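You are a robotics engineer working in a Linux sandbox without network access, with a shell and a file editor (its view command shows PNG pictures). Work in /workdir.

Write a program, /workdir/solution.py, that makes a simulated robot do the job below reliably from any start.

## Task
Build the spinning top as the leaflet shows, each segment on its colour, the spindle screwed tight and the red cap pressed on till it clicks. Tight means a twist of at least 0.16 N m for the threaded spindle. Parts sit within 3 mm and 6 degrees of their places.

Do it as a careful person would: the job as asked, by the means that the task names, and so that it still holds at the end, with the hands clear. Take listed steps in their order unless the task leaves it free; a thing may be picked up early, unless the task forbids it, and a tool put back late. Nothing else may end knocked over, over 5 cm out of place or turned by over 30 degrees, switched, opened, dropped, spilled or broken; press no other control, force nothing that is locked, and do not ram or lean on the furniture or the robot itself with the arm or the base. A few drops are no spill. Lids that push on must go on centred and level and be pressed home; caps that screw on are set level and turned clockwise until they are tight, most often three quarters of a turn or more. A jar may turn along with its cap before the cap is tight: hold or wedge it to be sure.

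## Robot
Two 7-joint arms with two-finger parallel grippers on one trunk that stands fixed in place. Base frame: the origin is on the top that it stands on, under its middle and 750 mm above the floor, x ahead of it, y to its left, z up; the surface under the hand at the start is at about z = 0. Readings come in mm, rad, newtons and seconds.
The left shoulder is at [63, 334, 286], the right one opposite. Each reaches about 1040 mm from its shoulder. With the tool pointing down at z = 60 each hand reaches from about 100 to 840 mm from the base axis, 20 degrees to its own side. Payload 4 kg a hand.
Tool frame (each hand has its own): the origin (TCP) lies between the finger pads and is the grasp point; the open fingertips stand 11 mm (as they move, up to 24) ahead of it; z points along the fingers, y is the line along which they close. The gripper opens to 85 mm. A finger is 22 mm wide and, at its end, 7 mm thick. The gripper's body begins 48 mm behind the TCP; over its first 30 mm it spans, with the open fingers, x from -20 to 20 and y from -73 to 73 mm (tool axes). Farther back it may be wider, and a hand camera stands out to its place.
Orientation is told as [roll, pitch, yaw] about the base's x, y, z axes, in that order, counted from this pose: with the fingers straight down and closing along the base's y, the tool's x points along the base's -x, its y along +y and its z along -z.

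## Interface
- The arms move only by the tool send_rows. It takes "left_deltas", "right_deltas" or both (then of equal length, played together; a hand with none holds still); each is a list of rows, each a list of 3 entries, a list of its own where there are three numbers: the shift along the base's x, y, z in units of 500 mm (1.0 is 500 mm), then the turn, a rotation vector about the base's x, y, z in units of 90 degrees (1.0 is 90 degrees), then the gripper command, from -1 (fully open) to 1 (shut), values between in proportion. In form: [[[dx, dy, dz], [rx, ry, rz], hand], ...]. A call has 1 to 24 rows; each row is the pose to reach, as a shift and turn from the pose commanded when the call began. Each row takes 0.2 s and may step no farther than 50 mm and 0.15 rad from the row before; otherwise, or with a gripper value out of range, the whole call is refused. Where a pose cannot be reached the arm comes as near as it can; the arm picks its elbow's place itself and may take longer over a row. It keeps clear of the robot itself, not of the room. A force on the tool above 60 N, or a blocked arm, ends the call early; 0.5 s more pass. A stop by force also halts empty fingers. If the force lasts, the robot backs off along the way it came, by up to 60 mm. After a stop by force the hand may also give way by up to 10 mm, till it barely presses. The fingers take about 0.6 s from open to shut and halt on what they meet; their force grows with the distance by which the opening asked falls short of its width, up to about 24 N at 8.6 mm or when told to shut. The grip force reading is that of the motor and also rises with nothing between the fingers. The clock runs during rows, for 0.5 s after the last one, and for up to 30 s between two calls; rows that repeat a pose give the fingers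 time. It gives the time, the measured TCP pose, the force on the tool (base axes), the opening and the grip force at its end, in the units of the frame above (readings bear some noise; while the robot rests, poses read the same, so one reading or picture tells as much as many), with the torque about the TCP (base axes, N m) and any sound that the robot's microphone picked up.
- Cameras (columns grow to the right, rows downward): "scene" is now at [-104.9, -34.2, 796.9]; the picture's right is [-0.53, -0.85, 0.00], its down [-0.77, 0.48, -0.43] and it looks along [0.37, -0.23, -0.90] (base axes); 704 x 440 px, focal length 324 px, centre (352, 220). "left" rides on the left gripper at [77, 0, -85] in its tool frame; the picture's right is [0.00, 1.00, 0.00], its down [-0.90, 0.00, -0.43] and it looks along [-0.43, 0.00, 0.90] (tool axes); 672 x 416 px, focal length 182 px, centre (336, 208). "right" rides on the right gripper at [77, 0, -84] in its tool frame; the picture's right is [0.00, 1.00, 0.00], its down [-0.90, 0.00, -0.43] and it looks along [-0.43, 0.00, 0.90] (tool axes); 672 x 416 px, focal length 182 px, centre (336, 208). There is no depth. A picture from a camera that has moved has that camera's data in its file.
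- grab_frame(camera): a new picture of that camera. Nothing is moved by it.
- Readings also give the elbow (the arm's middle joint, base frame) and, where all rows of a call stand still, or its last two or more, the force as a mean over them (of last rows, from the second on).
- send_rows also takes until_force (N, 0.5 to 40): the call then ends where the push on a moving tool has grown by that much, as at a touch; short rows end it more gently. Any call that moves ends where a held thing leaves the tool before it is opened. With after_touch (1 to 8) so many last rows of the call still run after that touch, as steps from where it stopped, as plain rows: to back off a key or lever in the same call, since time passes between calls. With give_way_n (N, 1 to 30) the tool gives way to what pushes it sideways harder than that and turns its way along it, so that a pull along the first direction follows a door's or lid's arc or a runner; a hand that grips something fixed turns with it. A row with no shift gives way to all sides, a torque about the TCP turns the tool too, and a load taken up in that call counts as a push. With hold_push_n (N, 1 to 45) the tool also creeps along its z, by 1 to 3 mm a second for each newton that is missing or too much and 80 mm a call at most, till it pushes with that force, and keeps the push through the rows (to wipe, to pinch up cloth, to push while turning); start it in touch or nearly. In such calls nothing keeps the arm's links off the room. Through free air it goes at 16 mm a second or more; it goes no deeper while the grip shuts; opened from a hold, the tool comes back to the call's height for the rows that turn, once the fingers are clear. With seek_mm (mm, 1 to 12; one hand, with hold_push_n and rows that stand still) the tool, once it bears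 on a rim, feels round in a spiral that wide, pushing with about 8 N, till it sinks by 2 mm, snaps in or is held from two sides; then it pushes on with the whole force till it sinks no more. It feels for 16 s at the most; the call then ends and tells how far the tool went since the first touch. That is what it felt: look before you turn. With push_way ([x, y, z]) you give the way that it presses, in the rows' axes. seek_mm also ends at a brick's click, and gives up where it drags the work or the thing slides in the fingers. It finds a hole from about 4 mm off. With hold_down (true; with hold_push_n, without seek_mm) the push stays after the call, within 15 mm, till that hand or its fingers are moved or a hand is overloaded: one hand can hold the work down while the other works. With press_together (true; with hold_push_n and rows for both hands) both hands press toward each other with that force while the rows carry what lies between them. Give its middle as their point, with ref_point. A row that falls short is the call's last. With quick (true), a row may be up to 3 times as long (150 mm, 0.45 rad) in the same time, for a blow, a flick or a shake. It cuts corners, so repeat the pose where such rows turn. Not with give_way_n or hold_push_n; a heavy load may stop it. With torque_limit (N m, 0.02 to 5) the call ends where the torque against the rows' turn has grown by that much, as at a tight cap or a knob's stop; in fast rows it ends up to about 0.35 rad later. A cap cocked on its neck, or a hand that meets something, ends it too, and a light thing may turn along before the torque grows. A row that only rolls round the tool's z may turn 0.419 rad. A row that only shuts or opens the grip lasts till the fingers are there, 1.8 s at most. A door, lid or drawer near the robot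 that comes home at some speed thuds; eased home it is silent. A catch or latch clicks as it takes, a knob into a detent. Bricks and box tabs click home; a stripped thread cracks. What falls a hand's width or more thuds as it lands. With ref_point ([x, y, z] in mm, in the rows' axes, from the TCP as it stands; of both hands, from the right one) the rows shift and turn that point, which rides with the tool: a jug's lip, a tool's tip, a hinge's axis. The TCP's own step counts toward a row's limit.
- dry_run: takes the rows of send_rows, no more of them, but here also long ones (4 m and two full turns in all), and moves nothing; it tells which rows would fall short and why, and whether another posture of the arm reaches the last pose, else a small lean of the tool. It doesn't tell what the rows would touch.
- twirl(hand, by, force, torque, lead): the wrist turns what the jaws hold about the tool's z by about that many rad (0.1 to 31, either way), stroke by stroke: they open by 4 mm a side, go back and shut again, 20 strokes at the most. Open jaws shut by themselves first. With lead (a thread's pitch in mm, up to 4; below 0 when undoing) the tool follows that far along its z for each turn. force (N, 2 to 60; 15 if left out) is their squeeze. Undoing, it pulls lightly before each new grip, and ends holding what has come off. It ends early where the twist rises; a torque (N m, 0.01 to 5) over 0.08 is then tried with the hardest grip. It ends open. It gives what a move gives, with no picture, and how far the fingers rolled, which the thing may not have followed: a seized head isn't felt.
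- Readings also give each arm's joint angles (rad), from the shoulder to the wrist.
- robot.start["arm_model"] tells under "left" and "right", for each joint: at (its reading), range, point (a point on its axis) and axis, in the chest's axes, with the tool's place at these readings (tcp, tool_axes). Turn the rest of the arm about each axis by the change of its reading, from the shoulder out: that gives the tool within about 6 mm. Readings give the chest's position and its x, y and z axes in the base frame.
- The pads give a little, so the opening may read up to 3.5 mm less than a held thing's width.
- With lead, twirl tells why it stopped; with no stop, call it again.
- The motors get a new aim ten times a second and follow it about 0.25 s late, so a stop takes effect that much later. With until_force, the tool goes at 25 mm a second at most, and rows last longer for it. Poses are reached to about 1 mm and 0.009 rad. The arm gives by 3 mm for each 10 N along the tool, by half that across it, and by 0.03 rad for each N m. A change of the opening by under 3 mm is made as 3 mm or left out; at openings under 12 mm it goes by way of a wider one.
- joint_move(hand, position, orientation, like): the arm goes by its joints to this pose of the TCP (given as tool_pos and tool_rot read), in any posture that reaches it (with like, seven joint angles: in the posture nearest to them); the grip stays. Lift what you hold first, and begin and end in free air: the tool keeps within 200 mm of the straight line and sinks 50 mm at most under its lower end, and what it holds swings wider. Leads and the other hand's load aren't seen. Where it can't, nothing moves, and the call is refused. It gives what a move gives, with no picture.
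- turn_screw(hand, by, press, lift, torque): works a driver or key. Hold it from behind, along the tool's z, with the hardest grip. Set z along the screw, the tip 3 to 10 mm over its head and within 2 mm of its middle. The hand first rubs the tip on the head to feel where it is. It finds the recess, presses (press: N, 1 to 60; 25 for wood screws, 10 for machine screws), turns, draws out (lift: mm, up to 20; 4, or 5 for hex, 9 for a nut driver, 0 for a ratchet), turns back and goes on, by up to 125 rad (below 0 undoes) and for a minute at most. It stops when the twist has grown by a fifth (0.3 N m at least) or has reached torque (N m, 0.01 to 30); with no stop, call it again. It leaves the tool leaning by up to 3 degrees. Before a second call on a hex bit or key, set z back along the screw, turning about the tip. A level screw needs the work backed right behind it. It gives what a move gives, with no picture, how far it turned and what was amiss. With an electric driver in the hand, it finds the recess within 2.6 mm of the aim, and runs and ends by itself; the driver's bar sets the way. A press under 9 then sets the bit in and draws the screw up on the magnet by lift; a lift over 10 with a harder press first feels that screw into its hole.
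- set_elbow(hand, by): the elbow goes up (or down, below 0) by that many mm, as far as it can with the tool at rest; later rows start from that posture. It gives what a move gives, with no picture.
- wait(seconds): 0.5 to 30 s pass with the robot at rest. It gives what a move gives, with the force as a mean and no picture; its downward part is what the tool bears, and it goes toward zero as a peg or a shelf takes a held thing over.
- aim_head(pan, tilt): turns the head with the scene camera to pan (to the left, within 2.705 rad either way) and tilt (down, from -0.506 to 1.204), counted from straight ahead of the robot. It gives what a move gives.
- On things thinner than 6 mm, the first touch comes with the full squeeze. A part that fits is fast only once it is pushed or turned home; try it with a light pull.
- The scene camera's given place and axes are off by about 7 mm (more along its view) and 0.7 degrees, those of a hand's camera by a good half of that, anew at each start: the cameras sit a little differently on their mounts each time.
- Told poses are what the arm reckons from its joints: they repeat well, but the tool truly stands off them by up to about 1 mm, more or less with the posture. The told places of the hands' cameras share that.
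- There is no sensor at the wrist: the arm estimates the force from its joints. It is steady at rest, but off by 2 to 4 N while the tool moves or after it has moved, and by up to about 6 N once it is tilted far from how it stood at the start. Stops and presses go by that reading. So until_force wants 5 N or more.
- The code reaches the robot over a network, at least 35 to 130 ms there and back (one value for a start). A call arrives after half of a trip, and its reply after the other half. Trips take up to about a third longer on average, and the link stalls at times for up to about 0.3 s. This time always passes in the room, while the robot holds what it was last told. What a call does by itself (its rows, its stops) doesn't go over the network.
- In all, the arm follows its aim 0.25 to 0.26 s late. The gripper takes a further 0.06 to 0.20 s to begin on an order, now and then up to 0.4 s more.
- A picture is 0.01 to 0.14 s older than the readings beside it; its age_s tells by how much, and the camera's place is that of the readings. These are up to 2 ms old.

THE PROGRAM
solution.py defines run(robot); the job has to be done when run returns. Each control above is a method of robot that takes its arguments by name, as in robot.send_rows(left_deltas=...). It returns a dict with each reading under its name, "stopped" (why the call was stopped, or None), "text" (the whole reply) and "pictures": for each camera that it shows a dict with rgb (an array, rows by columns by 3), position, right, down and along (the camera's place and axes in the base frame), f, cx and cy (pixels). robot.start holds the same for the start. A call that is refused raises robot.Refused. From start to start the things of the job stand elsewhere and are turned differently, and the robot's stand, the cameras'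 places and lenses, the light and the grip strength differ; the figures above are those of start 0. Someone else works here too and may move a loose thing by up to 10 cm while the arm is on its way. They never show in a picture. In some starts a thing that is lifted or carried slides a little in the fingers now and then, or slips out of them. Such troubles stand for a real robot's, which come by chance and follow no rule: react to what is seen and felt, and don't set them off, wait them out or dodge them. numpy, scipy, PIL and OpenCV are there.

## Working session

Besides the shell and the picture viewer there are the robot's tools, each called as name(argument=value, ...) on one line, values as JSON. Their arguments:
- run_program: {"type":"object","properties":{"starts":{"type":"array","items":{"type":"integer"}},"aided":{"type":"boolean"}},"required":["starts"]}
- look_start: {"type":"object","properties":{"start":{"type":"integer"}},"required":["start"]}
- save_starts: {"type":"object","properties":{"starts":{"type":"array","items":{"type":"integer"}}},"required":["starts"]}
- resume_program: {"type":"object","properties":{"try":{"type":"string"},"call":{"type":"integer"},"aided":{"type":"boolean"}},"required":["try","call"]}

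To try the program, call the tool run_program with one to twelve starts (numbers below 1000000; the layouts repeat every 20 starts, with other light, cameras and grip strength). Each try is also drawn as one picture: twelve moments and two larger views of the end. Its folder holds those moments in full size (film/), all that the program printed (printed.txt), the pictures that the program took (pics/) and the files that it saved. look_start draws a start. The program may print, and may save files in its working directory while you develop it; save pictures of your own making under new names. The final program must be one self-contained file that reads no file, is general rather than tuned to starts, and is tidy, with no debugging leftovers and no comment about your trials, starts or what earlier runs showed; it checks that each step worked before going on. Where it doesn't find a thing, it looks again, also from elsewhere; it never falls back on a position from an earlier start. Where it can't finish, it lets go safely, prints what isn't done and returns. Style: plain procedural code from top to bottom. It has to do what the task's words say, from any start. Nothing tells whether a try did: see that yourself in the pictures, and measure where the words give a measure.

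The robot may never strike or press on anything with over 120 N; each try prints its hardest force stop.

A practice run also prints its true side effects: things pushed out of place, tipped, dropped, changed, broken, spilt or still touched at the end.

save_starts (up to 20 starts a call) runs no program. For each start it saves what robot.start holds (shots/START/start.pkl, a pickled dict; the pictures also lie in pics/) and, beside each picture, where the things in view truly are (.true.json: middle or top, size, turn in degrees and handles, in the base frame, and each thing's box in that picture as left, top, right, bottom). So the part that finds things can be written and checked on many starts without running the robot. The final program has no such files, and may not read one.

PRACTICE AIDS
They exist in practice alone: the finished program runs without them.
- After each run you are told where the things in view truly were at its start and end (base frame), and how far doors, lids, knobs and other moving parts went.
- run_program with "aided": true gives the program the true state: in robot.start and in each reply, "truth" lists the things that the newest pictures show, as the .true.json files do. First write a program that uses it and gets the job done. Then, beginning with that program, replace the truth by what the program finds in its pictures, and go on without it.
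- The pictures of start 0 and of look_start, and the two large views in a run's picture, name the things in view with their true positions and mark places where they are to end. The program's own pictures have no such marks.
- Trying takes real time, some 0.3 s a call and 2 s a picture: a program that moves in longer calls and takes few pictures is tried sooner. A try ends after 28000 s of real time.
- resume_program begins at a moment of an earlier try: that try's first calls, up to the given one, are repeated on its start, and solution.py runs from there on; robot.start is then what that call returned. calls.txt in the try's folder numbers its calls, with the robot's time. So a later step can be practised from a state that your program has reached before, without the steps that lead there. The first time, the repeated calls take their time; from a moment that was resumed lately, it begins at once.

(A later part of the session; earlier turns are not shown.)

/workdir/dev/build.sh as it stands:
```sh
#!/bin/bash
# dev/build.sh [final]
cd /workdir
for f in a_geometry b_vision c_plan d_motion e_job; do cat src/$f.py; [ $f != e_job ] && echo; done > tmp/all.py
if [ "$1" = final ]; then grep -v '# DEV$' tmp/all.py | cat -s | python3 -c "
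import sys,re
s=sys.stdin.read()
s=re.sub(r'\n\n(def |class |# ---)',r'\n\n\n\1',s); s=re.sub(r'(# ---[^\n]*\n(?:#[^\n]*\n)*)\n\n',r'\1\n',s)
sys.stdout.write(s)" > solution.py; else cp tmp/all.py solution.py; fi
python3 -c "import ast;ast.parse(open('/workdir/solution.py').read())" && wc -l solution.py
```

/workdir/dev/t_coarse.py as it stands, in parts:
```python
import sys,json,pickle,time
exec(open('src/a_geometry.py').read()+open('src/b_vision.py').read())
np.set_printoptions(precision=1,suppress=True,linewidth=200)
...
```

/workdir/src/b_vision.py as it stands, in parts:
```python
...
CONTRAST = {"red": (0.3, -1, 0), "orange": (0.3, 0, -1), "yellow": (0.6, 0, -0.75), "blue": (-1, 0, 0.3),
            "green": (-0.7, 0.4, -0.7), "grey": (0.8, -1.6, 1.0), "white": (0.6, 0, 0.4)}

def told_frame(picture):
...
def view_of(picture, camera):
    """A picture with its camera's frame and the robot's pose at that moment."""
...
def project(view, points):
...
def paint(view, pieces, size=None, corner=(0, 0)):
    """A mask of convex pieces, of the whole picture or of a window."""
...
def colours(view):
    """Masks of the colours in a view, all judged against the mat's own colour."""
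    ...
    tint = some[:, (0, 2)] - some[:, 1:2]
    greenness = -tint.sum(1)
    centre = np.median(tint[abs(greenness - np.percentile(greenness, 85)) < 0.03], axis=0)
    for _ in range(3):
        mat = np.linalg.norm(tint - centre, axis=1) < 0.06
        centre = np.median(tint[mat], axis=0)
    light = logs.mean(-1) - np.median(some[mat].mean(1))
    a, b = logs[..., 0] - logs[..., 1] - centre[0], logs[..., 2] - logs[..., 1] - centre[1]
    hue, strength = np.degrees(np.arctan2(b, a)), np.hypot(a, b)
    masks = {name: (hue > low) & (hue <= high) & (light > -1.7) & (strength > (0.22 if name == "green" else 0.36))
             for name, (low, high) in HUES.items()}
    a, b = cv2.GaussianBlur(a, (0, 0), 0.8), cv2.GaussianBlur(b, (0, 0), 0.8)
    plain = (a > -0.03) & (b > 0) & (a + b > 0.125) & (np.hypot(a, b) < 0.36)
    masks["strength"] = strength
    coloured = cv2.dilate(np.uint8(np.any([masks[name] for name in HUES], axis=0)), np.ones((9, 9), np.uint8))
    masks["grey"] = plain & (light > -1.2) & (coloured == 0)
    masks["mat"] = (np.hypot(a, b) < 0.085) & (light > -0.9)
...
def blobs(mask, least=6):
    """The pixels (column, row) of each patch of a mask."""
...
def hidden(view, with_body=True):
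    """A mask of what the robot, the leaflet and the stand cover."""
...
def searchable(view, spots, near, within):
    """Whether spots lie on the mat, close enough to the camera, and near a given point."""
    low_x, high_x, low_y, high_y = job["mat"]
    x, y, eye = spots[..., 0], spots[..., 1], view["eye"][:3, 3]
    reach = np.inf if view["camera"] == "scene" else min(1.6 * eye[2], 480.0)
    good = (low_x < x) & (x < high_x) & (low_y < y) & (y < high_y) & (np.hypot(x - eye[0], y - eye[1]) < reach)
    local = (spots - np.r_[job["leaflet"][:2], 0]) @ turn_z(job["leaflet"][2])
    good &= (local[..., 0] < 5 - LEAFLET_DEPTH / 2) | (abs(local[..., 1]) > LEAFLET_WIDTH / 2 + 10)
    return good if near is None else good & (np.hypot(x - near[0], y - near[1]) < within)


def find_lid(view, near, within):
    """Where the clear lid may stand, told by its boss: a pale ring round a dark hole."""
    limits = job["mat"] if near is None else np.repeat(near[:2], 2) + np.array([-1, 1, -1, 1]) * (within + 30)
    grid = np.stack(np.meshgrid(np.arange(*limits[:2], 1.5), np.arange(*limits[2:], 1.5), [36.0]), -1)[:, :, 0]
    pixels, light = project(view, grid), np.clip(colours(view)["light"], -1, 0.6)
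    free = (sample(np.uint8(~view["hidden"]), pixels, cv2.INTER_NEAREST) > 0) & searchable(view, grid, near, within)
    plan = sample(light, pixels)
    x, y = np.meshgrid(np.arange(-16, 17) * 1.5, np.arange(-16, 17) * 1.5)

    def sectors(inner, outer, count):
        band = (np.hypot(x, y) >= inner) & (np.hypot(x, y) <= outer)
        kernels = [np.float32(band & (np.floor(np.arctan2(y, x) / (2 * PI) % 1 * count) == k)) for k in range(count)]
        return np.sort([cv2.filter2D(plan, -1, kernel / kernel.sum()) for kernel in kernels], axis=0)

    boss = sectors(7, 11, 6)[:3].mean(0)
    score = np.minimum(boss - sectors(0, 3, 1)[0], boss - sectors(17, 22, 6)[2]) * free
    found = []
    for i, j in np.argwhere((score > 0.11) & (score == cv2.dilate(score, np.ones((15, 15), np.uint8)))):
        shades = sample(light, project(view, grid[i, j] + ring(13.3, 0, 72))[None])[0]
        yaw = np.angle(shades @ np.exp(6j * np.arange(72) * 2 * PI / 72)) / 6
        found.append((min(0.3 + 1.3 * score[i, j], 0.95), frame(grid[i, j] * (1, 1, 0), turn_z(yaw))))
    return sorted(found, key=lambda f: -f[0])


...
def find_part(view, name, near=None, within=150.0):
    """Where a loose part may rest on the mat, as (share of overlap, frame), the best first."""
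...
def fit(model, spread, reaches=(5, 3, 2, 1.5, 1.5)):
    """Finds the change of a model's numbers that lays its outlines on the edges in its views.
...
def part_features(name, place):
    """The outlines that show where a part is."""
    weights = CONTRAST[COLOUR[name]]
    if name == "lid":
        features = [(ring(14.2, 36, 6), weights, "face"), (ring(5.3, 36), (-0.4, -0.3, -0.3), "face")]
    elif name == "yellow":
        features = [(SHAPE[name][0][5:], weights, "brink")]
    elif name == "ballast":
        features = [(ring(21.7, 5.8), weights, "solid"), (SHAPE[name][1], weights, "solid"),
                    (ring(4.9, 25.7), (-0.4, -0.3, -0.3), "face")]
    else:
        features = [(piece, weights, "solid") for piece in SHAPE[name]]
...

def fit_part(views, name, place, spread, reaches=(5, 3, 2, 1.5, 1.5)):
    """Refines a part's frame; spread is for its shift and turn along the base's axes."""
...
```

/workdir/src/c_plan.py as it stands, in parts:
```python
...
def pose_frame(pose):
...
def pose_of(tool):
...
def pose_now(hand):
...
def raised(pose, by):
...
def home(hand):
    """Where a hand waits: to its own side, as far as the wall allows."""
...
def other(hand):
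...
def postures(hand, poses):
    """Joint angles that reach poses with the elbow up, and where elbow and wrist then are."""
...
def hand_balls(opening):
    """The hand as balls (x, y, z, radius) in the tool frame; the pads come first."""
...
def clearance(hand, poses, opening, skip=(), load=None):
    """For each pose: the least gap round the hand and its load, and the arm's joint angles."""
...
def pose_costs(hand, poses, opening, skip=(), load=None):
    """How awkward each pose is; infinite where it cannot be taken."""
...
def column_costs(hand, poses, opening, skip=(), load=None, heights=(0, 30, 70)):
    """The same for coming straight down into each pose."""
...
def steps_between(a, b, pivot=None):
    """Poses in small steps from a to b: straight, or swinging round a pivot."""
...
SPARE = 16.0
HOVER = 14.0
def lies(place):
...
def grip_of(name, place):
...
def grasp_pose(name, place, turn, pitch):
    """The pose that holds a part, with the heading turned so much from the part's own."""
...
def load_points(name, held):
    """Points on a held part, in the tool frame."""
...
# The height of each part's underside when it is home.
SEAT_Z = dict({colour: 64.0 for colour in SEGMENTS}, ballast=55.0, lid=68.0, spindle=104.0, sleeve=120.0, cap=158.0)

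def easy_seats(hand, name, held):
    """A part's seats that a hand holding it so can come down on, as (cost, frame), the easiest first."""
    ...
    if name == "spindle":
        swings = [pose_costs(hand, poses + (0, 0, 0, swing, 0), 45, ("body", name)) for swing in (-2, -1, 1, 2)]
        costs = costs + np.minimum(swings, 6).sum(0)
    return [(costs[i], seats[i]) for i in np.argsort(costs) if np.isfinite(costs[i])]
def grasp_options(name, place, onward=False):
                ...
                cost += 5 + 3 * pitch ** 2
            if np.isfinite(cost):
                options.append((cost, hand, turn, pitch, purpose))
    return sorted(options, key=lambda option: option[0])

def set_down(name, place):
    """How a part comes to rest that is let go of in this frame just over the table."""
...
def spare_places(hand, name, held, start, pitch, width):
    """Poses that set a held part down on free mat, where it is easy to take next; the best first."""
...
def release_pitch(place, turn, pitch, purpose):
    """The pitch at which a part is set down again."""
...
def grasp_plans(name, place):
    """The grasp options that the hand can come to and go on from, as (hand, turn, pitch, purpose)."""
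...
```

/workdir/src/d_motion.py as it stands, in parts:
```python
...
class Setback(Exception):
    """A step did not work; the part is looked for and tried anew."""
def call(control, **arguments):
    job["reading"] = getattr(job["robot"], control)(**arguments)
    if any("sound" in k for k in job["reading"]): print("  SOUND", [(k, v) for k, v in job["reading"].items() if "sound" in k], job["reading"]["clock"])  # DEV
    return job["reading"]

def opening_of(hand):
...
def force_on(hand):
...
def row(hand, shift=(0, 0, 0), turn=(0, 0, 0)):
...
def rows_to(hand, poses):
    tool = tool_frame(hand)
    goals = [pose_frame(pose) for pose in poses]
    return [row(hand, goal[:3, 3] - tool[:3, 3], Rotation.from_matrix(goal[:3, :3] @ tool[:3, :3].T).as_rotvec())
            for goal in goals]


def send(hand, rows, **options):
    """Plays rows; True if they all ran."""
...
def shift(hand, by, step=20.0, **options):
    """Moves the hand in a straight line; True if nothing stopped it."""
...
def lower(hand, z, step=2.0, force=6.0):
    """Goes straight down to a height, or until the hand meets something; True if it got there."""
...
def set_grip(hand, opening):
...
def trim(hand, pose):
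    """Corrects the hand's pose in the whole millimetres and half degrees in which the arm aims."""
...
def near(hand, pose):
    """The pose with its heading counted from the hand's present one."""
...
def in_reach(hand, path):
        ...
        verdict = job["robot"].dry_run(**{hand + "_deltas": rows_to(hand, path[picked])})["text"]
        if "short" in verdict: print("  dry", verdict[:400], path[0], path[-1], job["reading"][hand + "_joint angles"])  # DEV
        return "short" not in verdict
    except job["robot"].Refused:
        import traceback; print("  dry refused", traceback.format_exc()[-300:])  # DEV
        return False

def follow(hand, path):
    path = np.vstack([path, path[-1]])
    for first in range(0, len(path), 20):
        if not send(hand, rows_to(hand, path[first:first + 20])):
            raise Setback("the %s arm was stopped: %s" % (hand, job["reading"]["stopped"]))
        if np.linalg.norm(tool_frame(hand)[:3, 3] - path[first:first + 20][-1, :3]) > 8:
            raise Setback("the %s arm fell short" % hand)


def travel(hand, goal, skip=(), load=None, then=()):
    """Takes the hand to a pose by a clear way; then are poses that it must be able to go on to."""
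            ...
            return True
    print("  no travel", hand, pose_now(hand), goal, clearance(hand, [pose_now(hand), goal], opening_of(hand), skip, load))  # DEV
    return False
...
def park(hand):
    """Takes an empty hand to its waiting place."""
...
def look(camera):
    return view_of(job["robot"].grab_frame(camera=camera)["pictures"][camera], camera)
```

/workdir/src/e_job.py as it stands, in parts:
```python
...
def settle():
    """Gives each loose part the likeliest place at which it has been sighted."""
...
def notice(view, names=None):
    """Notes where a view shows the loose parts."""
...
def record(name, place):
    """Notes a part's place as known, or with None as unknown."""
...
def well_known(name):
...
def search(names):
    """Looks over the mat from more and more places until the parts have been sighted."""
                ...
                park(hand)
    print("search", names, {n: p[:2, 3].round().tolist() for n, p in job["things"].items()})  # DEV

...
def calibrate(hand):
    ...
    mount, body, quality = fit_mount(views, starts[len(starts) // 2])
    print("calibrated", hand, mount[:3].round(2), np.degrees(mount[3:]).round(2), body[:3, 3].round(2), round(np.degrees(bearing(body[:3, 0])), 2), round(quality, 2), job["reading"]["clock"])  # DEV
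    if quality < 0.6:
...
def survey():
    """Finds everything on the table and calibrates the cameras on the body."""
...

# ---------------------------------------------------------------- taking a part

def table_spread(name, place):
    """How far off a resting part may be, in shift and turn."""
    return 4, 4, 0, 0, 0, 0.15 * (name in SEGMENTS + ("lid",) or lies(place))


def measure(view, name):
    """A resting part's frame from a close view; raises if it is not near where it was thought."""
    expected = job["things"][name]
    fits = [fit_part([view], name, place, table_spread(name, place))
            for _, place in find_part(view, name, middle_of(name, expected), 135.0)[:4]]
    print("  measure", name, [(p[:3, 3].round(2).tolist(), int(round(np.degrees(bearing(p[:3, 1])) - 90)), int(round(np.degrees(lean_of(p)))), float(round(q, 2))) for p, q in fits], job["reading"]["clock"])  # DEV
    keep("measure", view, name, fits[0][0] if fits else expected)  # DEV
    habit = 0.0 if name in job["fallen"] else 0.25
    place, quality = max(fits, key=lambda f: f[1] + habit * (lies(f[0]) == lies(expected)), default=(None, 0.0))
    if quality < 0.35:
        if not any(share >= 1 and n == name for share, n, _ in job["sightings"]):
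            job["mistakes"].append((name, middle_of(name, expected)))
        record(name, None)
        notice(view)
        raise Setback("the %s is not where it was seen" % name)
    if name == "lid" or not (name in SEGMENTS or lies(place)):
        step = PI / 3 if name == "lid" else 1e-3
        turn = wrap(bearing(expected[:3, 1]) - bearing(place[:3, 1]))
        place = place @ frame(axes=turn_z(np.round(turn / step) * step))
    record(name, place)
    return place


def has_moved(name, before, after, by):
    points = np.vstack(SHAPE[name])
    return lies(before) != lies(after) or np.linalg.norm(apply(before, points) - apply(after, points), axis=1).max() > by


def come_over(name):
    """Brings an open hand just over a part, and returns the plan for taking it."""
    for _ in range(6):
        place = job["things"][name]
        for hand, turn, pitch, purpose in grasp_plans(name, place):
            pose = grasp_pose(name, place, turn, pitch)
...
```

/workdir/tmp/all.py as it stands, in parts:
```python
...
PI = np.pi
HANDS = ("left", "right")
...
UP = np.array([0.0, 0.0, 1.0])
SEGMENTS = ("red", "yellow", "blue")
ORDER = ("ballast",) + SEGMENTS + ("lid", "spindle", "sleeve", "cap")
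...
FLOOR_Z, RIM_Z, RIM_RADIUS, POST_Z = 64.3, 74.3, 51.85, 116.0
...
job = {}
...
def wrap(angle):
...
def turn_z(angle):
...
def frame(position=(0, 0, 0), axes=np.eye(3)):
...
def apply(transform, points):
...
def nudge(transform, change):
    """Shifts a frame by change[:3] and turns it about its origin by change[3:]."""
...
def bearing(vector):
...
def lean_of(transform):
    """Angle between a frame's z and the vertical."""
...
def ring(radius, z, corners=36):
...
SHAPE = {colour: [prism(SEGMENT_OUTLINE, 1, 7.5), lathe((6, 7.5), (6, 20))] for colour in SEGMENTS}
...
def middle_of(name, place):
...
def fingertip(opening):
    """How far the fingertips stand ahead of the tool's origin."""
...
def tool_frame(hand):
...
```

View /workdir/tmp/a.png

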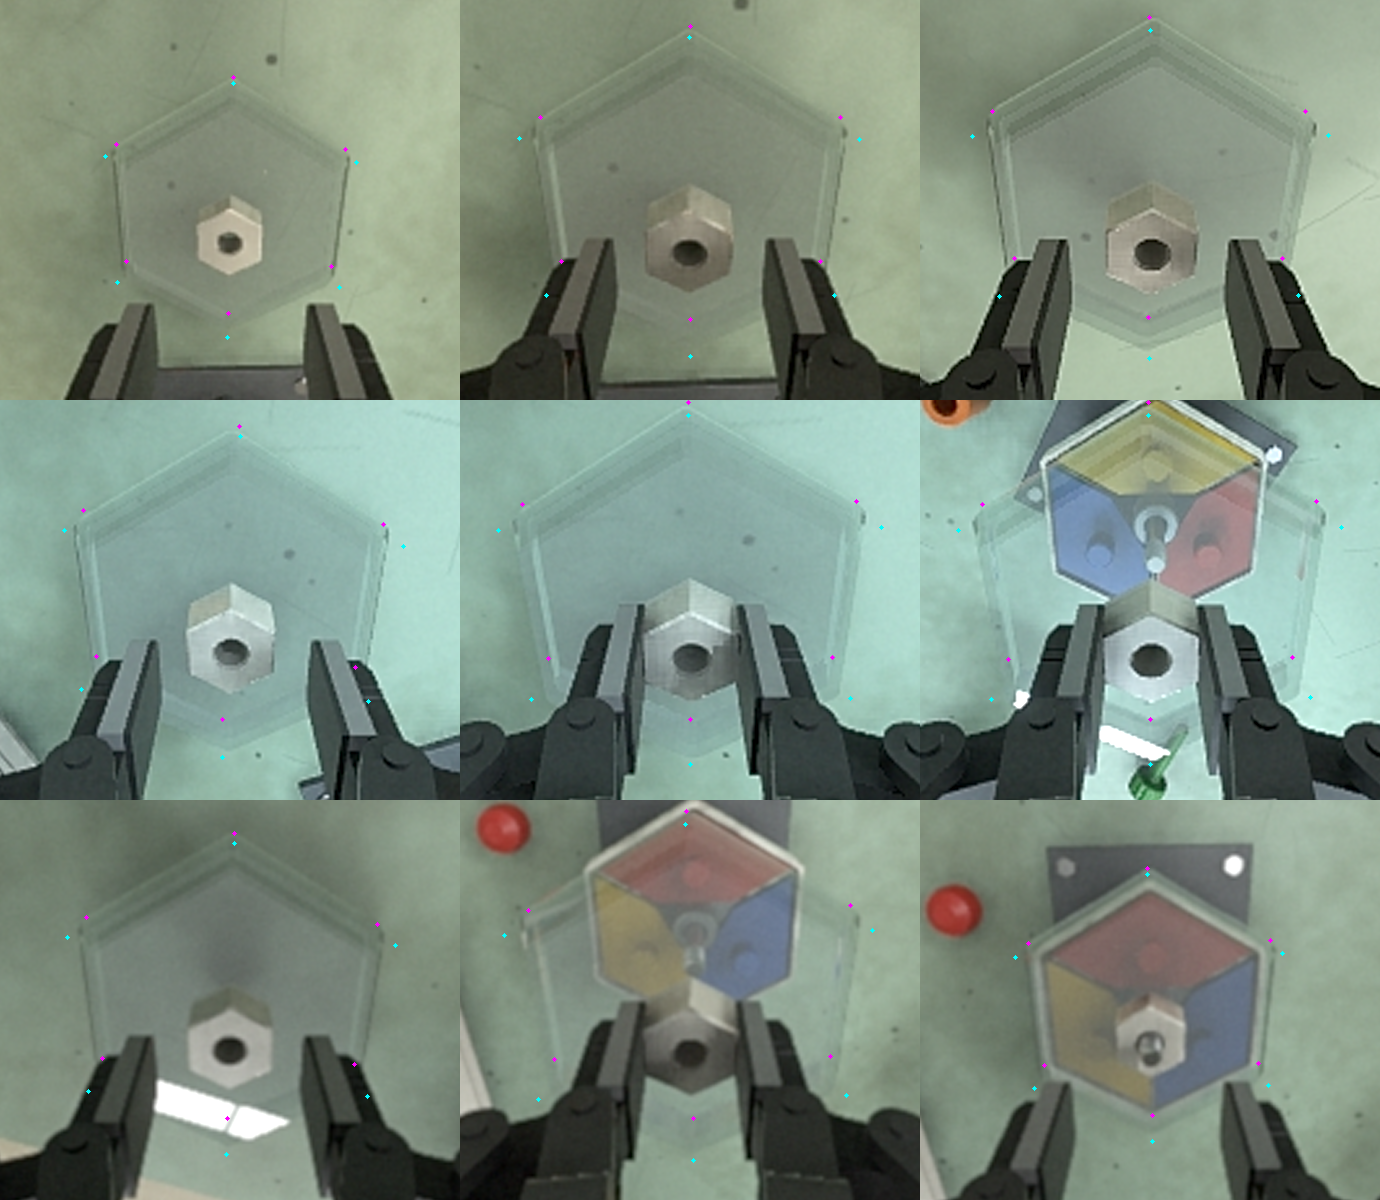

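```bash
cd /workdir && python3 - <<'EOF'
def sub(p,a,b,cnt=1):
    s=open(p).read()
    assert a in s,(p,a)
    open(p,'w').write(s.replace(a,b,cnt))
V='src/b_vision.py'; P='src/c_plan.py'; M='src/d_motion.py'
sub(V,'''[(ring(14.2, 36, 6), weights, "face"), (ring(5.3, 36)''','''[(ring(14.2, 36, 6), weights, "brink"), (ring(5.3, 36)''')
sub(V,'''"white": (0.6, 0, 0.4)}''','''"white": (0.5, -0.8, 0.3)}''')
sub(V,'''    reach = np.inf if view["camera"] == "scene" else min(1.6 * eye[2], 480.0)''','''    reach = np.inf if view["camera"] == "scene" or near is not None else min(1.6 * eye[2], 480.0)''')
sub(V,'''    score = np.minimum(boss - sectors(0, 3, 1)[0], boss - sectors(17, 22, 6)[2]) * free''','''    shade = 0.0 if near is None else 0.3
    score = np.minimum(boss - sectors(0, 3, 1)[0], boss - sectors(17, 22, 6)[2] + shade) * free''')
sub(P,'''sleeve=120.0, cap=158.0)''','''sleeve=120.0, cap=161.5)
STROKE = 2.65''')
sub(P,'''        swings = [pose_costs(hand, poses + (0, 0, 0, swing, 0), 45, ("body", name)) for swing in (-2, -1, 1, 2)]
        costs = costs + np.minimum(swings, 6).sum(0)''','''        swings = [pose_costs(hand, poses - (0, 0, 0, swing, 0), 45, ("body", name)) for swing in np.linspace(0, STROKE, 9)]
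        costs = costs + np.minimum(swings, 6).max(0)''')
sub(P,'''            if np.isfinite(cost):
                options.append((cost, hand, turn, pitch, purpose))''','''            if np.isfinite(cost):
                cost += sum(n == name and h == hand and abs(wrap(t - pose[3])) < 0.6 for n, h, t in job["failed"]) * 2
                options.append((cost, hand, turn, pitch, purpose))''')
sub(M,'''    if any("sound" in k for k in job["reading"]): print("  SOUND", [(k, v) for k, v in job["reading"].items() if "sound" in k], job["reading"]["clock"])  # DEV
''','''    job["heard"] += str(job["reading"].get("heard", ""))
    extra = [(k, v) for k, v in job["reading"].items() if not k.startswith(("left_", "right_", "chest", "head", "stopped", "clock", "text", "pictures", "truth")) and "joints allow" not in k]  # DEV
    if extra: log("    >", control, extra, job["reading"]["clock"])  # DEV
''')
sub(M,'''    tool = tool_frame(hand)
    goals = [pose_frame(pose) for pose in poses]
    return [row(hand, goal[:3, 3] - tool[:3, 3], Rotation.from_matrix(goal[:3, :3] @ tool[:3, :3].T).as_rotvec())
            for goal in goals]
''','''    """Rows through poses; their turns go on smoothly past half a circle."""
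    tool, rows, last = tool_frame(hand), [], np.zeros(3)
    for goal in map(pose_frame, poses):
        turn = Rotation.from_matrix(goal[:3, :3] @ tool[:3, :3].T).as_rotvec()
        long_way = turn * (1 - 2 * PI / max(np.linalg.norm(turn), 1e-6))
        last = min(turn, long_way, key=lambda t: np.linalg.norm(t - last))
        rows.append(row(hand, goal[:3, 3] - tool[:3, 3], last))
    return rows
''')
sub(M,'''        if "short" in verdict: print("  dry", verdict[:400], path[0], path[-1], job["reading"][hand + "_joint angles"])  # DEV''','''        if "short" in verdict: log("  dry", verdict[:200], path[0], path[-1], job["reading"][hand + "_joint angles"])  # DEV''')
sub(M,'''print("  dry refused",''','''log("  dry refused",''')
sub(M,'''print("  no travel", hand, pose_now(hand), goal, clearance(hand, [pose_now(hand), goal], opening_of(hand), skip, load))''','''log("  no travel", hand, pose_now(hand), goal, clearance(hand, [pose_now(hand), goal], opening_of(hand), skip, load)[0])''')
sub(M,'''def follow(hand, path):
    path = np.vstack([path, path[-1]])
    for first in range(0, len(path), 20):
        if not send(hand, rows_to(hand, path[first:first + 20])):
            raise Setback("the %s arm was stopped: %s" % (hand, job["reading"]["stopped"]))
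        if np.linalg.norm(tool_frame(hand)[:3, 3] - path[first:first + 20][-1, :3]) > 8:
            raise Setback("the %s arm fell short" % hand)
''','''def raise_elbow(hand):
    """Brings the elbow back up where it has sagged to one side."""
    sag = postures(hand, [pose_now(hand)])[1][0, 2] - job["reading"][hand + "_elbow"][2]
    if sag > 14:
        call("set_elbow", hand=hand, by=float(sag + 5))


def follow(hand, path):
    for piece in np.array_split(np.vstack([path, path[-1]]), len(path) // 16 + 1):
        if not send(hand, rows_to(hand, piece)):
            raise Setback("the %s arm was stopped: %s" % (hand, job["reading"]["stopped"]))
        if np.linalg.norm(tool_frame(hand)[:3, 3] - piece[-1, :3]) > 8:
            raise Setback("the %s arm fell short" % hand)
        if job["holding"] and opening_of(job["holding"][0]) < 4:
            raise Setback("the %s slipped out" % job["holding"][1])
        raise_elbow(hand)
''')
sub(M,'''    return view_of(job["robot"].grab_frame(camera=camera)["pictures"][camera], camera)''','''    reply = job["robot"].grab_frame(camera=camera)
    job["truth"] = reply.get("truth")  # DEV
    return view_of(reply["pictures"][camera], camera)''')
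J='src/e_job.py'
s=open(J).read()
s=s.replace('print("search"','log("search"').replace('print("calibrated"','log("calibrated"')
head=s[:s.index('# ---------------------------------------------------------------- taking a part')]
tail='''# ---------------------------------------------------------------- taking a part

def table_spread(name, place):
    """How far off a resting part may be, in shift and turn."""
    return 4, 4, 0, 0, 0, 0.15 * (name in SEGMENTS + ("lid",) or lies(place))


def measure(view, name):
    """A resting part's frame from a close view; None if it is not near where it was thought."""
    expected = job["things"][name]
    starts = [place for _, place in find_part(view, name, middle_of(name, expected), 135.0)[:4]]
    fits = [fit_part([view], name, place, table_spread(name, place)) for place in starts]
    log("  measure", name, [(p[:3, 3].round(2).tolist(), int(round(np.degrees(bearing(p[:3, 1])) - 90)), int(round(np.degrees(lean_of(p)))), float(round(q, 2))) for p, q in fits], job["reading"]["clock"], true_place(name, middle_of(name, expected)))  # DEV
    habit = 0.0 if name in job["fallen"] else 0.25
    place, quality = max(fits, key=lambda f: f[1] + habit * (lies(f[0]) == lies(expected)), default=(None, 0.0))
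    keep("measure", view, name, place if fits else expected)  # DEV
    if quality < (0.6 if name == "lid" else 0.35):
        return None
    if name == "lid" or not (name in SEGMENTS or lies(place)):
        step = PI / 3 if name == "lid" else 1e-3
        turn = wrap(bearing(expected[:3, 1]) - bearing(place[:3, 1]))
        place = place @ frame(axes=turn_z(np.round(turn / step) * step))
    record(name, place)
    return place


def has_moved(name, before, after, by):
    points = np.vstack(SHAPE[name])
    return lies(before) != lies(after) or np.linalg.norm(apply(before, points) - apply(after, points), axis=1).max() > by


def come_over(name):
    """Brings an open hand just over a part, and returns the plan for taking it."""
    for _ in range(6):
        place = job["things"][name]
        for hand, turn, pitch, purpose in grasp_plans(name, place):
            pose = grasp_pose(name, place, turn, pitch)
            park(other(hand))
            set_grip(hand, grip_of(name, place)[0] + SPARE)
            if travel(hand, raised(pose, 70), then=[pose]):
                break
        else:
            raise Setback("no way to the %s was found" % name)
        log("plan", name, hand, round(np.degrees(turn)), round(np.degrees(pitch)), purpose, pose.round(2).tolist())  # DEV
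        job["attempt"] = (name, hand, pose[3])
        view = look(hand)
        seen = measure(view, name)
        if seen is None:
            if not any(share >= 1 and n == name for share, n, _ in job["sightings"]):
                job["mistakes"].append((name, middle_of(name, place)))
            record(name, None)
            notice(view)
            raise Setback("the %s is not where it was seen" % name)
        notice(view, [n for n in job["loose"] if n != name])
        pose = grasp_pose(name, seen, turn, pitch)
        if has_moved(name, place, seen, 35) or not np.isfinite(column_costs(hand, [pose], opening_of(hand), (name,))):
            continue
        top = apply(seen, np.vstack(SHAPE[name]))[:, 2].max()
        tips = apply(pose_frame(pose), hand_balls(opening_of(hand))[:36, :3])[:, 2].min()
        follow(hand, steps_between(pose_now(hand), near(hand, raised(pose, np.ceil(top + 5 - tips)))))
        again = measure(look(hand), name)
        if again is not None and not has_moved(name, seen, again, 3):
            return hand, turn, pitch, purpose
        job["failed"] += [job["attempt"]] * (again is None)
        shift(hand, UP * 40)
    raise Setback("the %s does not stay in its place" % name)


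def take(name):
    """Grips a part and lifts it; returns the hand, the part's frame in it, and what it is taken for."""
    hand, turn, pitch, purpose = come_over(name)
    place = job["things"][name]
    pose, width = grasp_pose(name, place, turn, pitch), grip_of(name, place)[0]
    trim(hand, np.r_[pose[:2], tool_frame(hand)[2, 3], pose[3:]])
    if not any(lower(hand, pose[2], 4.0, 8.0) for _ in range(2)):
        raise Setback("the fingers met something over the %s" % name)
    trim(hand, pose)
    set_grip(hand, 0.0)
    log("  gripped", opening_of(hand), job["reading"][hand + "_gripper_force"], force_on(hand))  # DEV
    if not -4.0 < opening_of(hand) - width < 2.5:
        raise Setback("the %s is not in the grip" % name)
    view = look(hand)
    gripped, quality = fit_part([view], name, place, table_spread(name, place), (3, 2, 1.5, 1.5))
    keep("grip", view, name, gripped)  # DEV
    held = np.linalg.inv(view["tool"]) @ (gripped if quality > 0.4 else place)
    log("  held", held[:3, 3].round(2), np.degrees(Rotation.from_matrix(held[:3, :3]).as_euler("xyz")).round(1), round(quality, 2), (np.linalg.inv(view["tool"]) @ place)[:3, 3], true_in_hand(view, name, held))  # DEV
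    if name == "lid":
        askew = wrap(6 * bearing(held[:3, 0])) / 6
        held[:3, :3] = turn_z(-askew) @ held[:3, :3]
    job["holding"] = (hand, name, held)
    shift(hand, UP * 30)
    return hand, held, release_pitch(place, turn, pitch, purpose), purpose


def check_hold(hand, name, held):
    """The frame of the part in the hand as the camera shows it now."""
    view = look(hand)
    tool = view["tool"]
    keep("hold", view, name, tool @ held)  # DEV
    for spread in ((0, 0.3, 3, 0, 0, 0.02), (3, 0.5, 3, 0, 0.1, 0.1)):  # DEV
        change, quality = fit(lambda c: [(view, part_features(name, tool @ nudge(held, c)))], spread)  # DEV
        log("  hold", opening_of(hand), change[:3].round(2), np.degrees(change[3:]).round(1), round(quality, 2), job["reading"]["clock"], true_in_hand(view, name, held))  # DEV
    if opening_of(hand) < 4:
        raise Setback("the %s slipped out" % name)
    return held


def let_go(hand):
    set_grip(hand, opening_of(hand) + SPARE)
    job["holding"] = None


def put_aside(hand, name, held, pitch):
    """Sets a held part down on a free spot."""
    load = load_points(name, held)
    for pose in spare_places(hand, name, held, pose_now(hand), pitch, opening_of(hand)):
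        if travel(hand, raised(pose, 25), (name,), load, then=[pose]):
            break
    else:
        raise Setback("there is no free spot for the %s" % name)
    log("  aside", pose.round(2))  # DEV
    check_hold(hand, name, held)
    trim(hand, raised(pose, 8))
    lower(hand, pose[2] - 1, 1.0, 5.0)
    log("  down", (pose_now(hand) - pose)[:3].round(2), force_on(hand), bool(job["reading"]["stopped"]))  # DEV
    record(name, set_down(name, tool_frame(hand) @ held))
    let_go(hand)
    follow(hand, steps_between(pose_now(hand), pose_now(hand) - np.r_[30 * tool_frame(hand)[:3, 2], 0, 0]))
    shift(hand, UP * 60)


# ---------------------------------------------------------------- fitting a part

# Where the spindle meets its thread and the cap its catch.
LANDING_Z = {"spindle": 111.3, "cap": 163.5}
THREAD_PITCH = 1.25
TWIST = 0.25


def underside(hand, held):
    return (tool_frame(hand) @ held)[2, 3]


def bring_over(hand, name, held):
    """Carries a held part to just over its seat, and returns that seat."""
    rise = job["top"] + HOVER - SEAT_Z[name]
    for _, seat in easy_seats(hand, name, held)[:8]:
        pose = pose_of(seat @ np.linalg.inv(held))
        if travel(hand, raised(pose, rise), (name,), load_points(name, held), then=[pose]):
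            return seat
    raise Setback("no way to the top was found for the %s" % name)


def slide_down(hand, name, held, z):
    """Lowers a held part until its underside is at z; where it stops early, it feels for the way in."""
    for feel in (False, False, True, False):
        if feel:
            send(hand, [row(hand)] * 2, hold_push_n=8.0, seek_mm=3.0)
            log("  seek", job["reading"]["stopped"])  # DEV
        else:
            lower(hand, tool_frame(hand)[2, 3] - underside(hand, held) + z - 2, 3.0, 7.0)
        log("  down", (tool_frame(hand) @ held)[:3, 3], force_on(hand), bool(job["reading"]["stopped"]), opening_of(hand), job["reading"]["clock"])  # DEV
        if opening_of(hand) < 4:
            raise Setback("the %s slipped out" % name)
        if underside(hand, held) < z + 1.3:
            return
        check_hold(hand, name, held)  # DEV
    raise Setback("the %s does not go down into its seat" % name)


def screw_tight(hand, pose):
    """Turns the spindle clockwise until the twist has twice risen to the mark; pose holds it screwed home."""
    rolled, stops = 0.0, 0
    for _ in range(9):
        reading = call("twirl", hand=hand, by=31.0, force=20.0, torque=TWIST, lead=THREAD_PITCH)
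        rolled += reading["fingers rolled"]
        left = LANDING_Z["spindle"] - SEAT_Z["spindle"] - rolled * THREAD_PITCH / (2 * PI)
        stops += "torque asked" in str(reading["stopped"]) and left < 1.5
        look(hand)  # DEV
        log("  twirl", reading["stopped"], round(rolled, 1), pose_now(hand), reading[hand + "_joint angles"], [(t["yaw"], t["centre"][2]) for t in job["truth"] or () if "spindle" in t["name"] or "body" in t["name"]])  # DEV
        if stops == 2:
            return
        start = raised(pose, max(left, 3.0))
        follow(hand, steps_between(pose_now(hand), np.r_[start[:3], pose_now(hand)[3] + wrap(start[3] - pose_now(hand)[3] - 1.3) + 1.3, start[4]]))
        trim(hand, start)
    raise Setback("the spindle does not come tight")


def press_home(hand, pose):
    """Presses the cap down until it clicks: first in the grip, then with the fingertips."""
    lower(hand, pose[2] - 5, 1.0, 13.0)
    log("  press", pose_now(hand) - pose, force_on(hand), job["heard"])  # DEV
    let_go(hand)
    for push in (20.0, 35.0):
        if "snap" in job["heard"]:
            return
        on_top = SEAT_Z["cap"] + np.vstack(SHAPE["cap"])[:, 2].max() + fingertip(0)
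        shift(hand, UP * (on_top + 12 - tool_frame(hand)[2, 3]))
        set_grip(hand, 0.0)
        trim(hand, np.r_[job["body"][hand][:2, 3], on_top + 8, pose[3:]])
        lower(hand, on_top - 0.35 * push - 2, 1.0, push)
        log("  tips", pose_now(hand)[2] - on_top, force_on(hand), job["heard"])  # DEV
    if "snap" not in job["heard"]:
        raise Setback("the cap does not click")


def fit_on(hand, name, held):
    """Carries a held part to the top and puts it in its seat."""
    seat = bring_over(hand, name, held)
    held = check_hold(hand, name, held)
    pose = pose_of(seat @ np.linalg.inv(held))
    if name in SEGMENTS:
        lower(hand, pose[2] + 20, 5.0, 8.0)
    trim(hand, raised(pose, max(4, round(min(tool_frame(hand)[2, 3] - pose[2], job["top"] + 8 - SEAT_Z[name])))))
    log("  over", (tool_frame(hand) @ held - seat)[:3, 3], job["reading"]["clock"])  # DEV
    job["heard"] = ""
    slide_down(hand, name, held, LANDING_Z.get(name, SEAT_Z[name]))
    if name == "spindle":
        job["holding"] = None
        screw_tight(hand, pose)
    elif name == "cap":
        press_home(hand, pose)
    else:
        let_go(hand)
    shift(hand, UP * (job["top"] + 30 - tool_frame(hand)[2, 3] + 24).clip(45, 200))
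    job["loose"].remove(name)
    job["top"] = max(job["top"], SEAT_Z[name] + np.vstack(SHAPE[name])[:, 2].max())
    settle()
    view = look(hand)  # DEV
    keep("after", view, name, seat)  # DEV
    p, q = fit_part([view], name, seat, (1, 1, 0, 0, 0, 0.02 * (name in SEGMENTS + ("lid",))))  # DEV
    log("  after", (p - seat)[:3, 3], round(q, 2), true_place(name, middle_of(name, seat)))  # DEV
    shift(hand, UP * max(0, job["top"] + 45 - tool_frame(hand)[2, 3]))


def mount_part(name):
    """Finds a part, takes it, by way of the table if need be, and fits it."""
    job["sightings"] = [(min(share, 0.55), n, place) for share, n, place in job["sightings"]]
    notice(look("scene"))
    if not well_known(name):
        search([name])
    if name not in job["things"]:
        job["mistakes"] = []
        raise Setback("the %s is not to be seen" % name)
    for _ in range(4):
        hand, held, pitch, purpose = take(name)
        if purpose == "fit":
            fit_on(hand, name, held)
            park(hand)
            return
        put_aside(hand, name, held, pitch)
    raise Setback("the %s could not be taken the right way" % name)


def withdraw():
    """After a setback: sets down what is held, and takes the hands away."""
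    job["failed"] += [job.pop("attempt")] if "attempt" in job else []
    if job["holding"]:
        hand, name, held = job["holding"]
        if opening_of(hand) < 4:
            job["fallen"].add(name)
            record(name, None)
            view = look(hand); keep("lost", view, name, view["tool"] @ held); log("  lost", pose_now(hand), true_place(name, tool_frame(hand)[:3, 3]))  # DEV
        else:
            shift(hand, UP * max(20.0, job["top"] + HOVER - underside(hand, held)))
            put_aside(hand, name, held, pose_now(hand)[4])
        job["holding"] = None
    for hand in list(job["away"]):
        if job["grip"][hand] > 0.99:
            set_grip(hand, opening_of(hand) + SPARE)
        shift(hand, UP * max(0.0, 130 - tool_frame(hand)[2, 3]))
        park(hand)


def begin(robot):
    job.clear()
    job.update({"robot": robot, "reading": robot.start, "arm model": robot.start["arm_model"], "heard": "",
                "mount": {camera: np.zeros(6) for camera in HANDS + ("scene",)}, "body": {}, "top": POST_Z,
                "hands": [], "away": set(HANDS), "grip": dict.fromkeys(HANDS, -1.0), "holding": None,
                "loose": list(ORDER), "things": {}, "sightings": [], "mistakes": [], "fallen": set(), "failed": []})
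    job["tool in camera"] = {hand: np.linalg.inv(told_frame(robot.start["pictures"][hand])) @ tool_frame(hand)
                             for hand in HANDS}


def log(*words):  # DEV
    with open("log.txt", "a") as file: print(*words, file=file)  # DEV


def true_thing(name, near):  # DEV
    things = [t for t in job.get("truth") or () if ("segment" if name in SEGMENTS else name) in t["name"]]  # DEV
    return min(things, key=lambda t: np.linalg.norm(t["centre"] - near), default=None)  # DEV


def true_place(name, near):  # DEV
    t = true_thing(name, near)  # DEV
    return ("TRUE", t["centre"], t["yaw"], t["tilt"]) if t else ""  # DEV


def true_in_hand(view, name, held):  # DEV
    points = np.vstack(SHAPE[name]); middle = apply(view["tool"] @ held, (points.min(0) + points.max(0)) / 2)  # DEV
    t = true_thing(name, middle)  # DEV
    return ("TRUE", ((t["centre"] - middle) @ view["tool"][:3, :3]).round(1).tolist(), t["tilt"], round(float(np.degrees(wrap(np.radians(t["yaw"]) - bearing((view["tool"] @ held)[:3, 0])))), 1)) if t else ""  # DEV


def keep(tag, view, name, place):  # DEV
    import pickle  # DEV
    job["kept"] = job.get("kept", 0) + 1  # DEV
    pickle.dump(({k: (v.astype(np.uint8) if k == "rgb" else v) for k, v in view.items() if k not in ("colours", "hidden", "screen")}, name, place, {k: v for k, v in job.items() if k in ("body", "mat", "leaflet", "top", "truth")}), open("k%02d_%s_%s.pkl" % (job["kept"], name, tag), "wb"))  # DEV


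def run(robot):
    begin(robot)
    np.set_printoptions(precision=2, suppress=True, linewidth=200)  # DEV
    survey()
    for name in ORDER:
        for _ in range(5):
            try:
                mount_part(name)
                break
            except Setback as setback:
                print("Trying again:", setback)
                log("SETBACK", setback, job["reading"]["clock"])  # DEV
                withdraw()
        else:
            break
    print("left to do:", job["loose"])
'''
open(J,'w').write(head+tail)
EOF
dev/build.sh && cat > dev/t_measure.py <<'EOF'
exec(open('/workdir/dev/t_seg.py').read().split("if __name__")[0])
for f in sorted(glob.glob('runs/010_*/k*_lid_measure.pkl')+glob.glob('runs/010_start2/k*_spindle_measure.pkl')):
    v,n,p,b=load(f); job.clear(); job.update(b)
    st=find_part(v,n,middle_of(n,p),135.)[:4]
    print(f[5:],[(round(s,2),(q[0][:2,3]-p[:2,3]).round(1).tolist(),round(np.degrees(bearing(q[0][:3,0])),1),round(q[1],2)) for s,pl in st for q in [fit_part([v],n,pl,(4,4,0,0,0,.15))]])
EOF
python3 dev/t_measure.py | sed 's/np.float[0-9]*//g' | cut -c1-220
```

```text
1543 solution.py
010_start11/k21_lid_measure.pkl [(0.95, [-0.0, 0.0], (21.5), (0.93)), ((0.61), [-14.0, -98.3], (27.3), 0.0)]
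010_start11/k22_lid_measure.pkl [(0.95, [-0.0, 0.0], (20.0), (1.0))]
010_start12/k24_lid_measure.pkl [(0.95, [-0.0, 0.0], (27.0), (0.95)), ((0.48), [-14.9, -65.9], (-13.7), (0.12)), ((0.48), [55.5, 39.0], (-17.3), 0.0)]
010_start12/k25_lid_measure.pkl [((0.55), [119.3, -56.0], (-13.8), (0.11)), ((0.54), [-64.9, -117.1], (-22.8), (0.2)), ((0.5), [0.3, 1.1], (-0.1), (0.41)), ((0.5), [122.5, -45.0], (-5.9), (0.23))]
010_start12/k26_lid_measure.pkl [(0.95, [0.0, 0.0], (27.3), (0.97)), ((0.63), [55.5, 40.5], (-22.2), 0.0), ((0.48), [-18.9, -64.1], (-14.2), (0.11)), ((0.47), [-49.5, 42.0], (-26.7), 0.0)]
010_start12/k27_lid_measure.pkl [((0.59), [118.9, -55.6], (-10.8), (0.13)), ((0.57), [-65.2, -117.4], (22.7), (0.18)), ((0.49), [0.4, 1.1], (-8.5), (0.51)), ((0.48), [126.1, -25.7], (-11.0), (0.15))]
010_start12/k28_lid_measure.pkl [(0.95, [-0.0, 0.0], (27.1), (0.91)), ((0.61), [54.0, 39.0], (-23.2), 0.0), ((0.49), [-52.5, 42.0], (15.1), 0.0), ((0.48), [-18.8, -64.4], (-16.1), (0.14))]
010_start12/k29_lid_measure.pkl [((0.6), [117.6, -57.4], (-12.5), (0.14)), ((0.59), [-65.1, -117.6], (26.1), (0.18)), ((0.5), [-0.1, 0.7], (-10.3), (0.53)), ((0.48), [122.1, -42.0], (-10.9), (0.16))]
010_start12/k30_lid_measure.pkl [(0.95, [-0.0, 0.0], (27.6), (0.93)), ((0.62), [54.0, 39.0], (-25.2), 0.0), ((0.61), [-52.5, 42.0], (14.5), 0.0), ((0.48), [-12.3, -67.6], (27.3), (0.15))]
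010_start12/k31_lid_measure.pkl [((0.51), [119.7, -52.8], (-13.1), (0.18)), ((0.5), [0.3, 1.0], (4.5), (0.42)), ((0.48), [137.2, 20.5], (-10.8), (0.26)), ((0.48), [132.7, 6.1], (-9.9), (0.25))]
010_start12/k32_lid_measure.pkl [(0.95, [-0.0, 0.0], (26.8), (1.0)), ((0.61), [54.0, 40.5], (-18.0), 0.0), ((0.48), [-51.0, 42.0], (-26.5), 0.0), ((0.48), [-12.1, -68.0], (-18.4), (0.14))]
010_start12/k33_lid_measure.pkl [((0.51), [0.4, 1.0], (-13.0), (0.48)), ((0.51), [117.9, -57.9], (-10.9), (0.19)), ((0.51), [-64.2, -119.9], (-18.7), (0.23)), ((0.5), [126.7, -24.1], (-9.7), (0.25))]
010_start14/k21_lid_measure.pkl [(0.95, [-0.0, 0.0], (18.7), (1.0)), ((0.5), [-14.2, -68.0], (-21.6), (0.11)), ((0.48), [123.4, 35.7], (-6.1), (0.25))]
010_start14/k22_lid_measure.pkl [((0.64), [-0.3, -0.1], (15.8), (0.7)), ((0.6), [-92.6, -89.3], (-16.1), (0.27)), ((0.58), [121.2, 28.2], (1.5), (0.19)), ((0.57), [121.1, 12.2], (-2.6), (0.14))]
010_start14/k23_lid_measure.pkl [(0.95, [0.0, 0.0], (18.9), (0.97)), ((0.58), [-70.5, -13.5], (25.6), 0.0), ((0.5), [-16.6, -73.9], (-8.5), 0.0), ((0.47), [123.6, 36.6], (-1.9), (0.15))]
010_start14/k24_lid_measure.pkl [((0.64), [-0.4, 0.1], (13.3), (0.67)), ((0.61), [-93.0, -88.0], (-9.9), (0.27)), ((0.57), [121.9, 26.8], (-8.9), (0.23)), ((0.54), [122.3, 48.7], (-5.0), (0.15))]
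010_start14/k25_lid_measure.pkl [(0.95, [0.0, 0.0], (17.4), (1.0)), ((0.5), [-15.1, -68.1], (29.6), 0.0), ((0.5), [-73.5, -13.5], (3.8), 0.0), ((0.49), [123.7, 35.4], (-5.5), (0.17))]
010_start14/k26_lid_measure.pkl [((0.68), [0.1, 0.1], (17.6), (0.7)), ((0.59), [-92.7, -91.7], (13.9), (0.24)), ((0.57), [123.1, 29.6], (-1.2), (0.19)), ((0.51), [131.9, 9.5], (2.4), (0.14))]
010_start14/k27_lid_measure.pkl [(0.95, [-0.0, 0.0], (17.9), (0.97)), ((0.51), [-72.0, -13.5], (23.5), 0.0), ((0.5), [-10.9, -69.2], (9.0), 0.0), ((0.48), [135.4, 20.4], (-8.2), (0.29))]
010_start14/k28_lid_measure.pkl [((0.65), [-0.5, 0.0], (14.2), (0.73)), ((0.59), [-93.7, -88.3], (4.5), (0.31)), ((0.58), [122.6, 43.1], (-4.0), (0.1)), ((0.54), [119.9, 13.4], (-8.1), (0.21))]
010_start14/k29_lid_measure.pkl [(0.95, [0.0, -0.0], (16.9), (1.0)), ((0.51), [-16.5, -74.1], (-11.7), 0.0), ((0.51), [123.6, 36.1], (-4.0), (0.19)), ((0.48), [-72.0, -13.5], (26.0), 0.0)]
010_start14/k30_lid_measure.pkl [((0.61), [121.3, 27.6], (2.8), (0.17)), ((0.61), [0.2, 0.1], (-36.5), (0.73)), ((0.6), [-92.6, -86.9], (-21.7), (0.23)), ((0.57), [119.8, 14.7], (-5.9), (0.15))]
010_start2/k26_lid_measure.pkl [(0.95, [0.0, -0.0], (7.2), (0.98)), ((0.86), [-34.5, 58.5], (-21.4), 0.0), ((0.55), [78.6, -74.2], (5.7), (0.34)), ((0.53), [79.5, -29.9], (-0.8), (0.18))]
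010_start2/k27_lid_measure.pkl [((0.87), [0.1, 0.1], (1.7), (0.44)), ((0.6), [35.3, -8.5], (26.5), 0.0), ((0.59), [-33.3, 23.2], (-5.4), 0.0), ((0.57), [21.7, -10.9], (22.0), (0.21))]
010_start2/k31_spindle_measure.pkl [((0.74), [0.0, -0.0], (-178.5), (0.88))]
010_start2/k32_spindle_measure.pkl []
010_start2/k33_spindle_measure.pkl [((0.74), [0.0, 0.0], (-178.6), (0.89))]
010_start2/k34_spindle_measure.pkl []
010_start2/k35_spindle_measure.pkl [((0.76), [0.0, -0.0], (-178.6), (0.88))]
010_start2/k36_spindle_measure.pkl []
010_start2/k37_spindle_measure.pkl [((0.75), [-0.0, -0.0], (-178.6), (0.85))]
010_start2/k38_spindle_measure.pkl []
010_start2/k39_spindle_measure.pkl [((0.74), [0.0, -0.0], (-178.5), (0.83))]
010_start2/k40_spindle_measure.pkl []
```

```bash
cd /workdir && cat > dev/t_measure.py <<'EOF'
exec(open('/workdir/dev/t_seg.py').read().split("if __name__")[0])
from collections import defaultdict
R=defaultdict(list)
for d in sorted(glob.glob('runs/010_*')):
  fs=sorted(glob.glob(d+'/k*_measure.pkl')); prev=None
  for f in fs:
    v,n,p,b=load(f); job.clear(); job.update(b)
    if prev and prev[1]==n and prev[0]['tool'][2,3]>v['tool'][2,3]+20:
        sp=(4,4,0,0,0,.15*(n in SEGMENTS+('lid',) or lies(p)))
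        q,ql=fit_part([v],n,prev[2],sp,(3,2,1.5,1.5))
        fake=[fit_part([v],n,frame(v['tool'][:3,0]*(1,1,0)*k+v['tool'][:3,1]*j)@prev[2],sp,(3,2,1.5,1.5))[1] for k,j in((45,0),(60,30),(30,-50),(15,6),(8,-8))]
        R[n].append((round(ql,2),round(np.linalg.norm((q-prev[2])[:2,3]),1),round(np.degrees(wrap(bearing(q[:3,1])-bearing(prev[2][:3,1]))),1),round(max(fake[:3]),2),round(max(fake[3:]),2)))
    prev=(v,n,p)
for n in R: print(n,str(R[n]).replace('np.float64','').replace('((','(').replace('), (',', ').replace(')), (','; '))
v,n,p,b=load(glob.glob('runs/010_start2/k32*')[0]); job.update(b)
m=colours(v); h=hidden(v); g=m['green']; print(g.sum(),(g&~h).sum(),[len(x) for x in blobs(g&~h)], paint(v,[apply(p,x) for x in SHAPE[n]]).sum())
u,w=project(v,middle_of(n,p)).astype(int); print(v['rgb'][w,u],m['strength'][w,u],m['light'][w,u])
Image.fromarray(np.uint8(np.dstack([m['mat']*100,g*255,h*150]))).save('tmp/a.png')
EOF
python3 dev/t_measure.py
```

```text
ballast [(0.98, 0.1, 0.0, 0.08, 0.1), 1.0, 0.3, 0.0), 0.0, (0.12), 0.9, 0.4, 0.0), 0.0, 0.0, 0.93, 0.1, 0.0), 0.0, (0.11))]
red [(1.0, 0.5, -0.0), 0.0, (0.17), 0.0, (0.0, 0.0), 0.0, (0.09), 0.75, 0.6, -0.2), 0.0, (0.19), 0.96, 0.0, -0.1), 0.0, (0.26), 0.79, 0.1, 0.2), 0.0, (0.25))]
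yellow [(1.0, 1.4, 0.4, 0.13, 0.3), 0.98, 1.2, 1.6, 0.1, 0.18), 1.0, 0.6, 0.1, 0.16, 0.38), 1.0, 0.9, 0.1, 0.18, 0.31), 1.0, 1.0, 0.1, 0.11, 0.22))]
blue [(1.0, 0.2, -0.1), 0.0, (0.34), 0.91, 0.6, -0.2, 0.06, 0.38), 0.87, 0.4, -0.0, 0.09, 0.25), 1.0, 0.4, 0.0), 0.0, (0.17))]
lid [(1.0, 0.2, -1.5, 0.16, 0.18), 0.59, 0.2, -0.1, 0.22, 0.31), 0.66, 0.7, 1.0, 0.26, 0.23), 0.52, 0.6, -1.1, 0.21, 0.22), 0.55, 0.8, -0.2, 0.26, 0.18), 0.57, 0.7, -1.0, 0.22, 0.2), 0.71, 0.3, -0.4, 0.26, 0.27), 0.69, 0.4, -3.3, 0.21, 0.22), 0.71, 0.1, 0.2, 0.17, 0.31), 0.74, 0.5, 0.1, 0.21, 0.24), 0.78, 0.1, 0.4, 0.18, 0.28), 0.63, 0.2, 2.7, 0.26, 0.27))]
spindle [(0.9, 0.4, -0.2, 0.24, 0.37), 0.85, 0.1, -0.1, 0.16, 0.27), 0.78, 0.4, -0.1, 0.17, 0.29), 0.78, 0.2, -0.0, 0.17, 0.28), 0.81, 0.5, 0.1, 0.24, 0.27), 0.83, 0.3, -0.0, 0.27, 0.29))]
sleeve [(0.81, 0.4, 0.0), 0.0, 0.0)]
cap [(0.79, 0.4, 0.0), 0.0, (0.15))]
1142 1074 [1173] 1407
[47. 87. 58.] 0.34691116 -0.32940167
```

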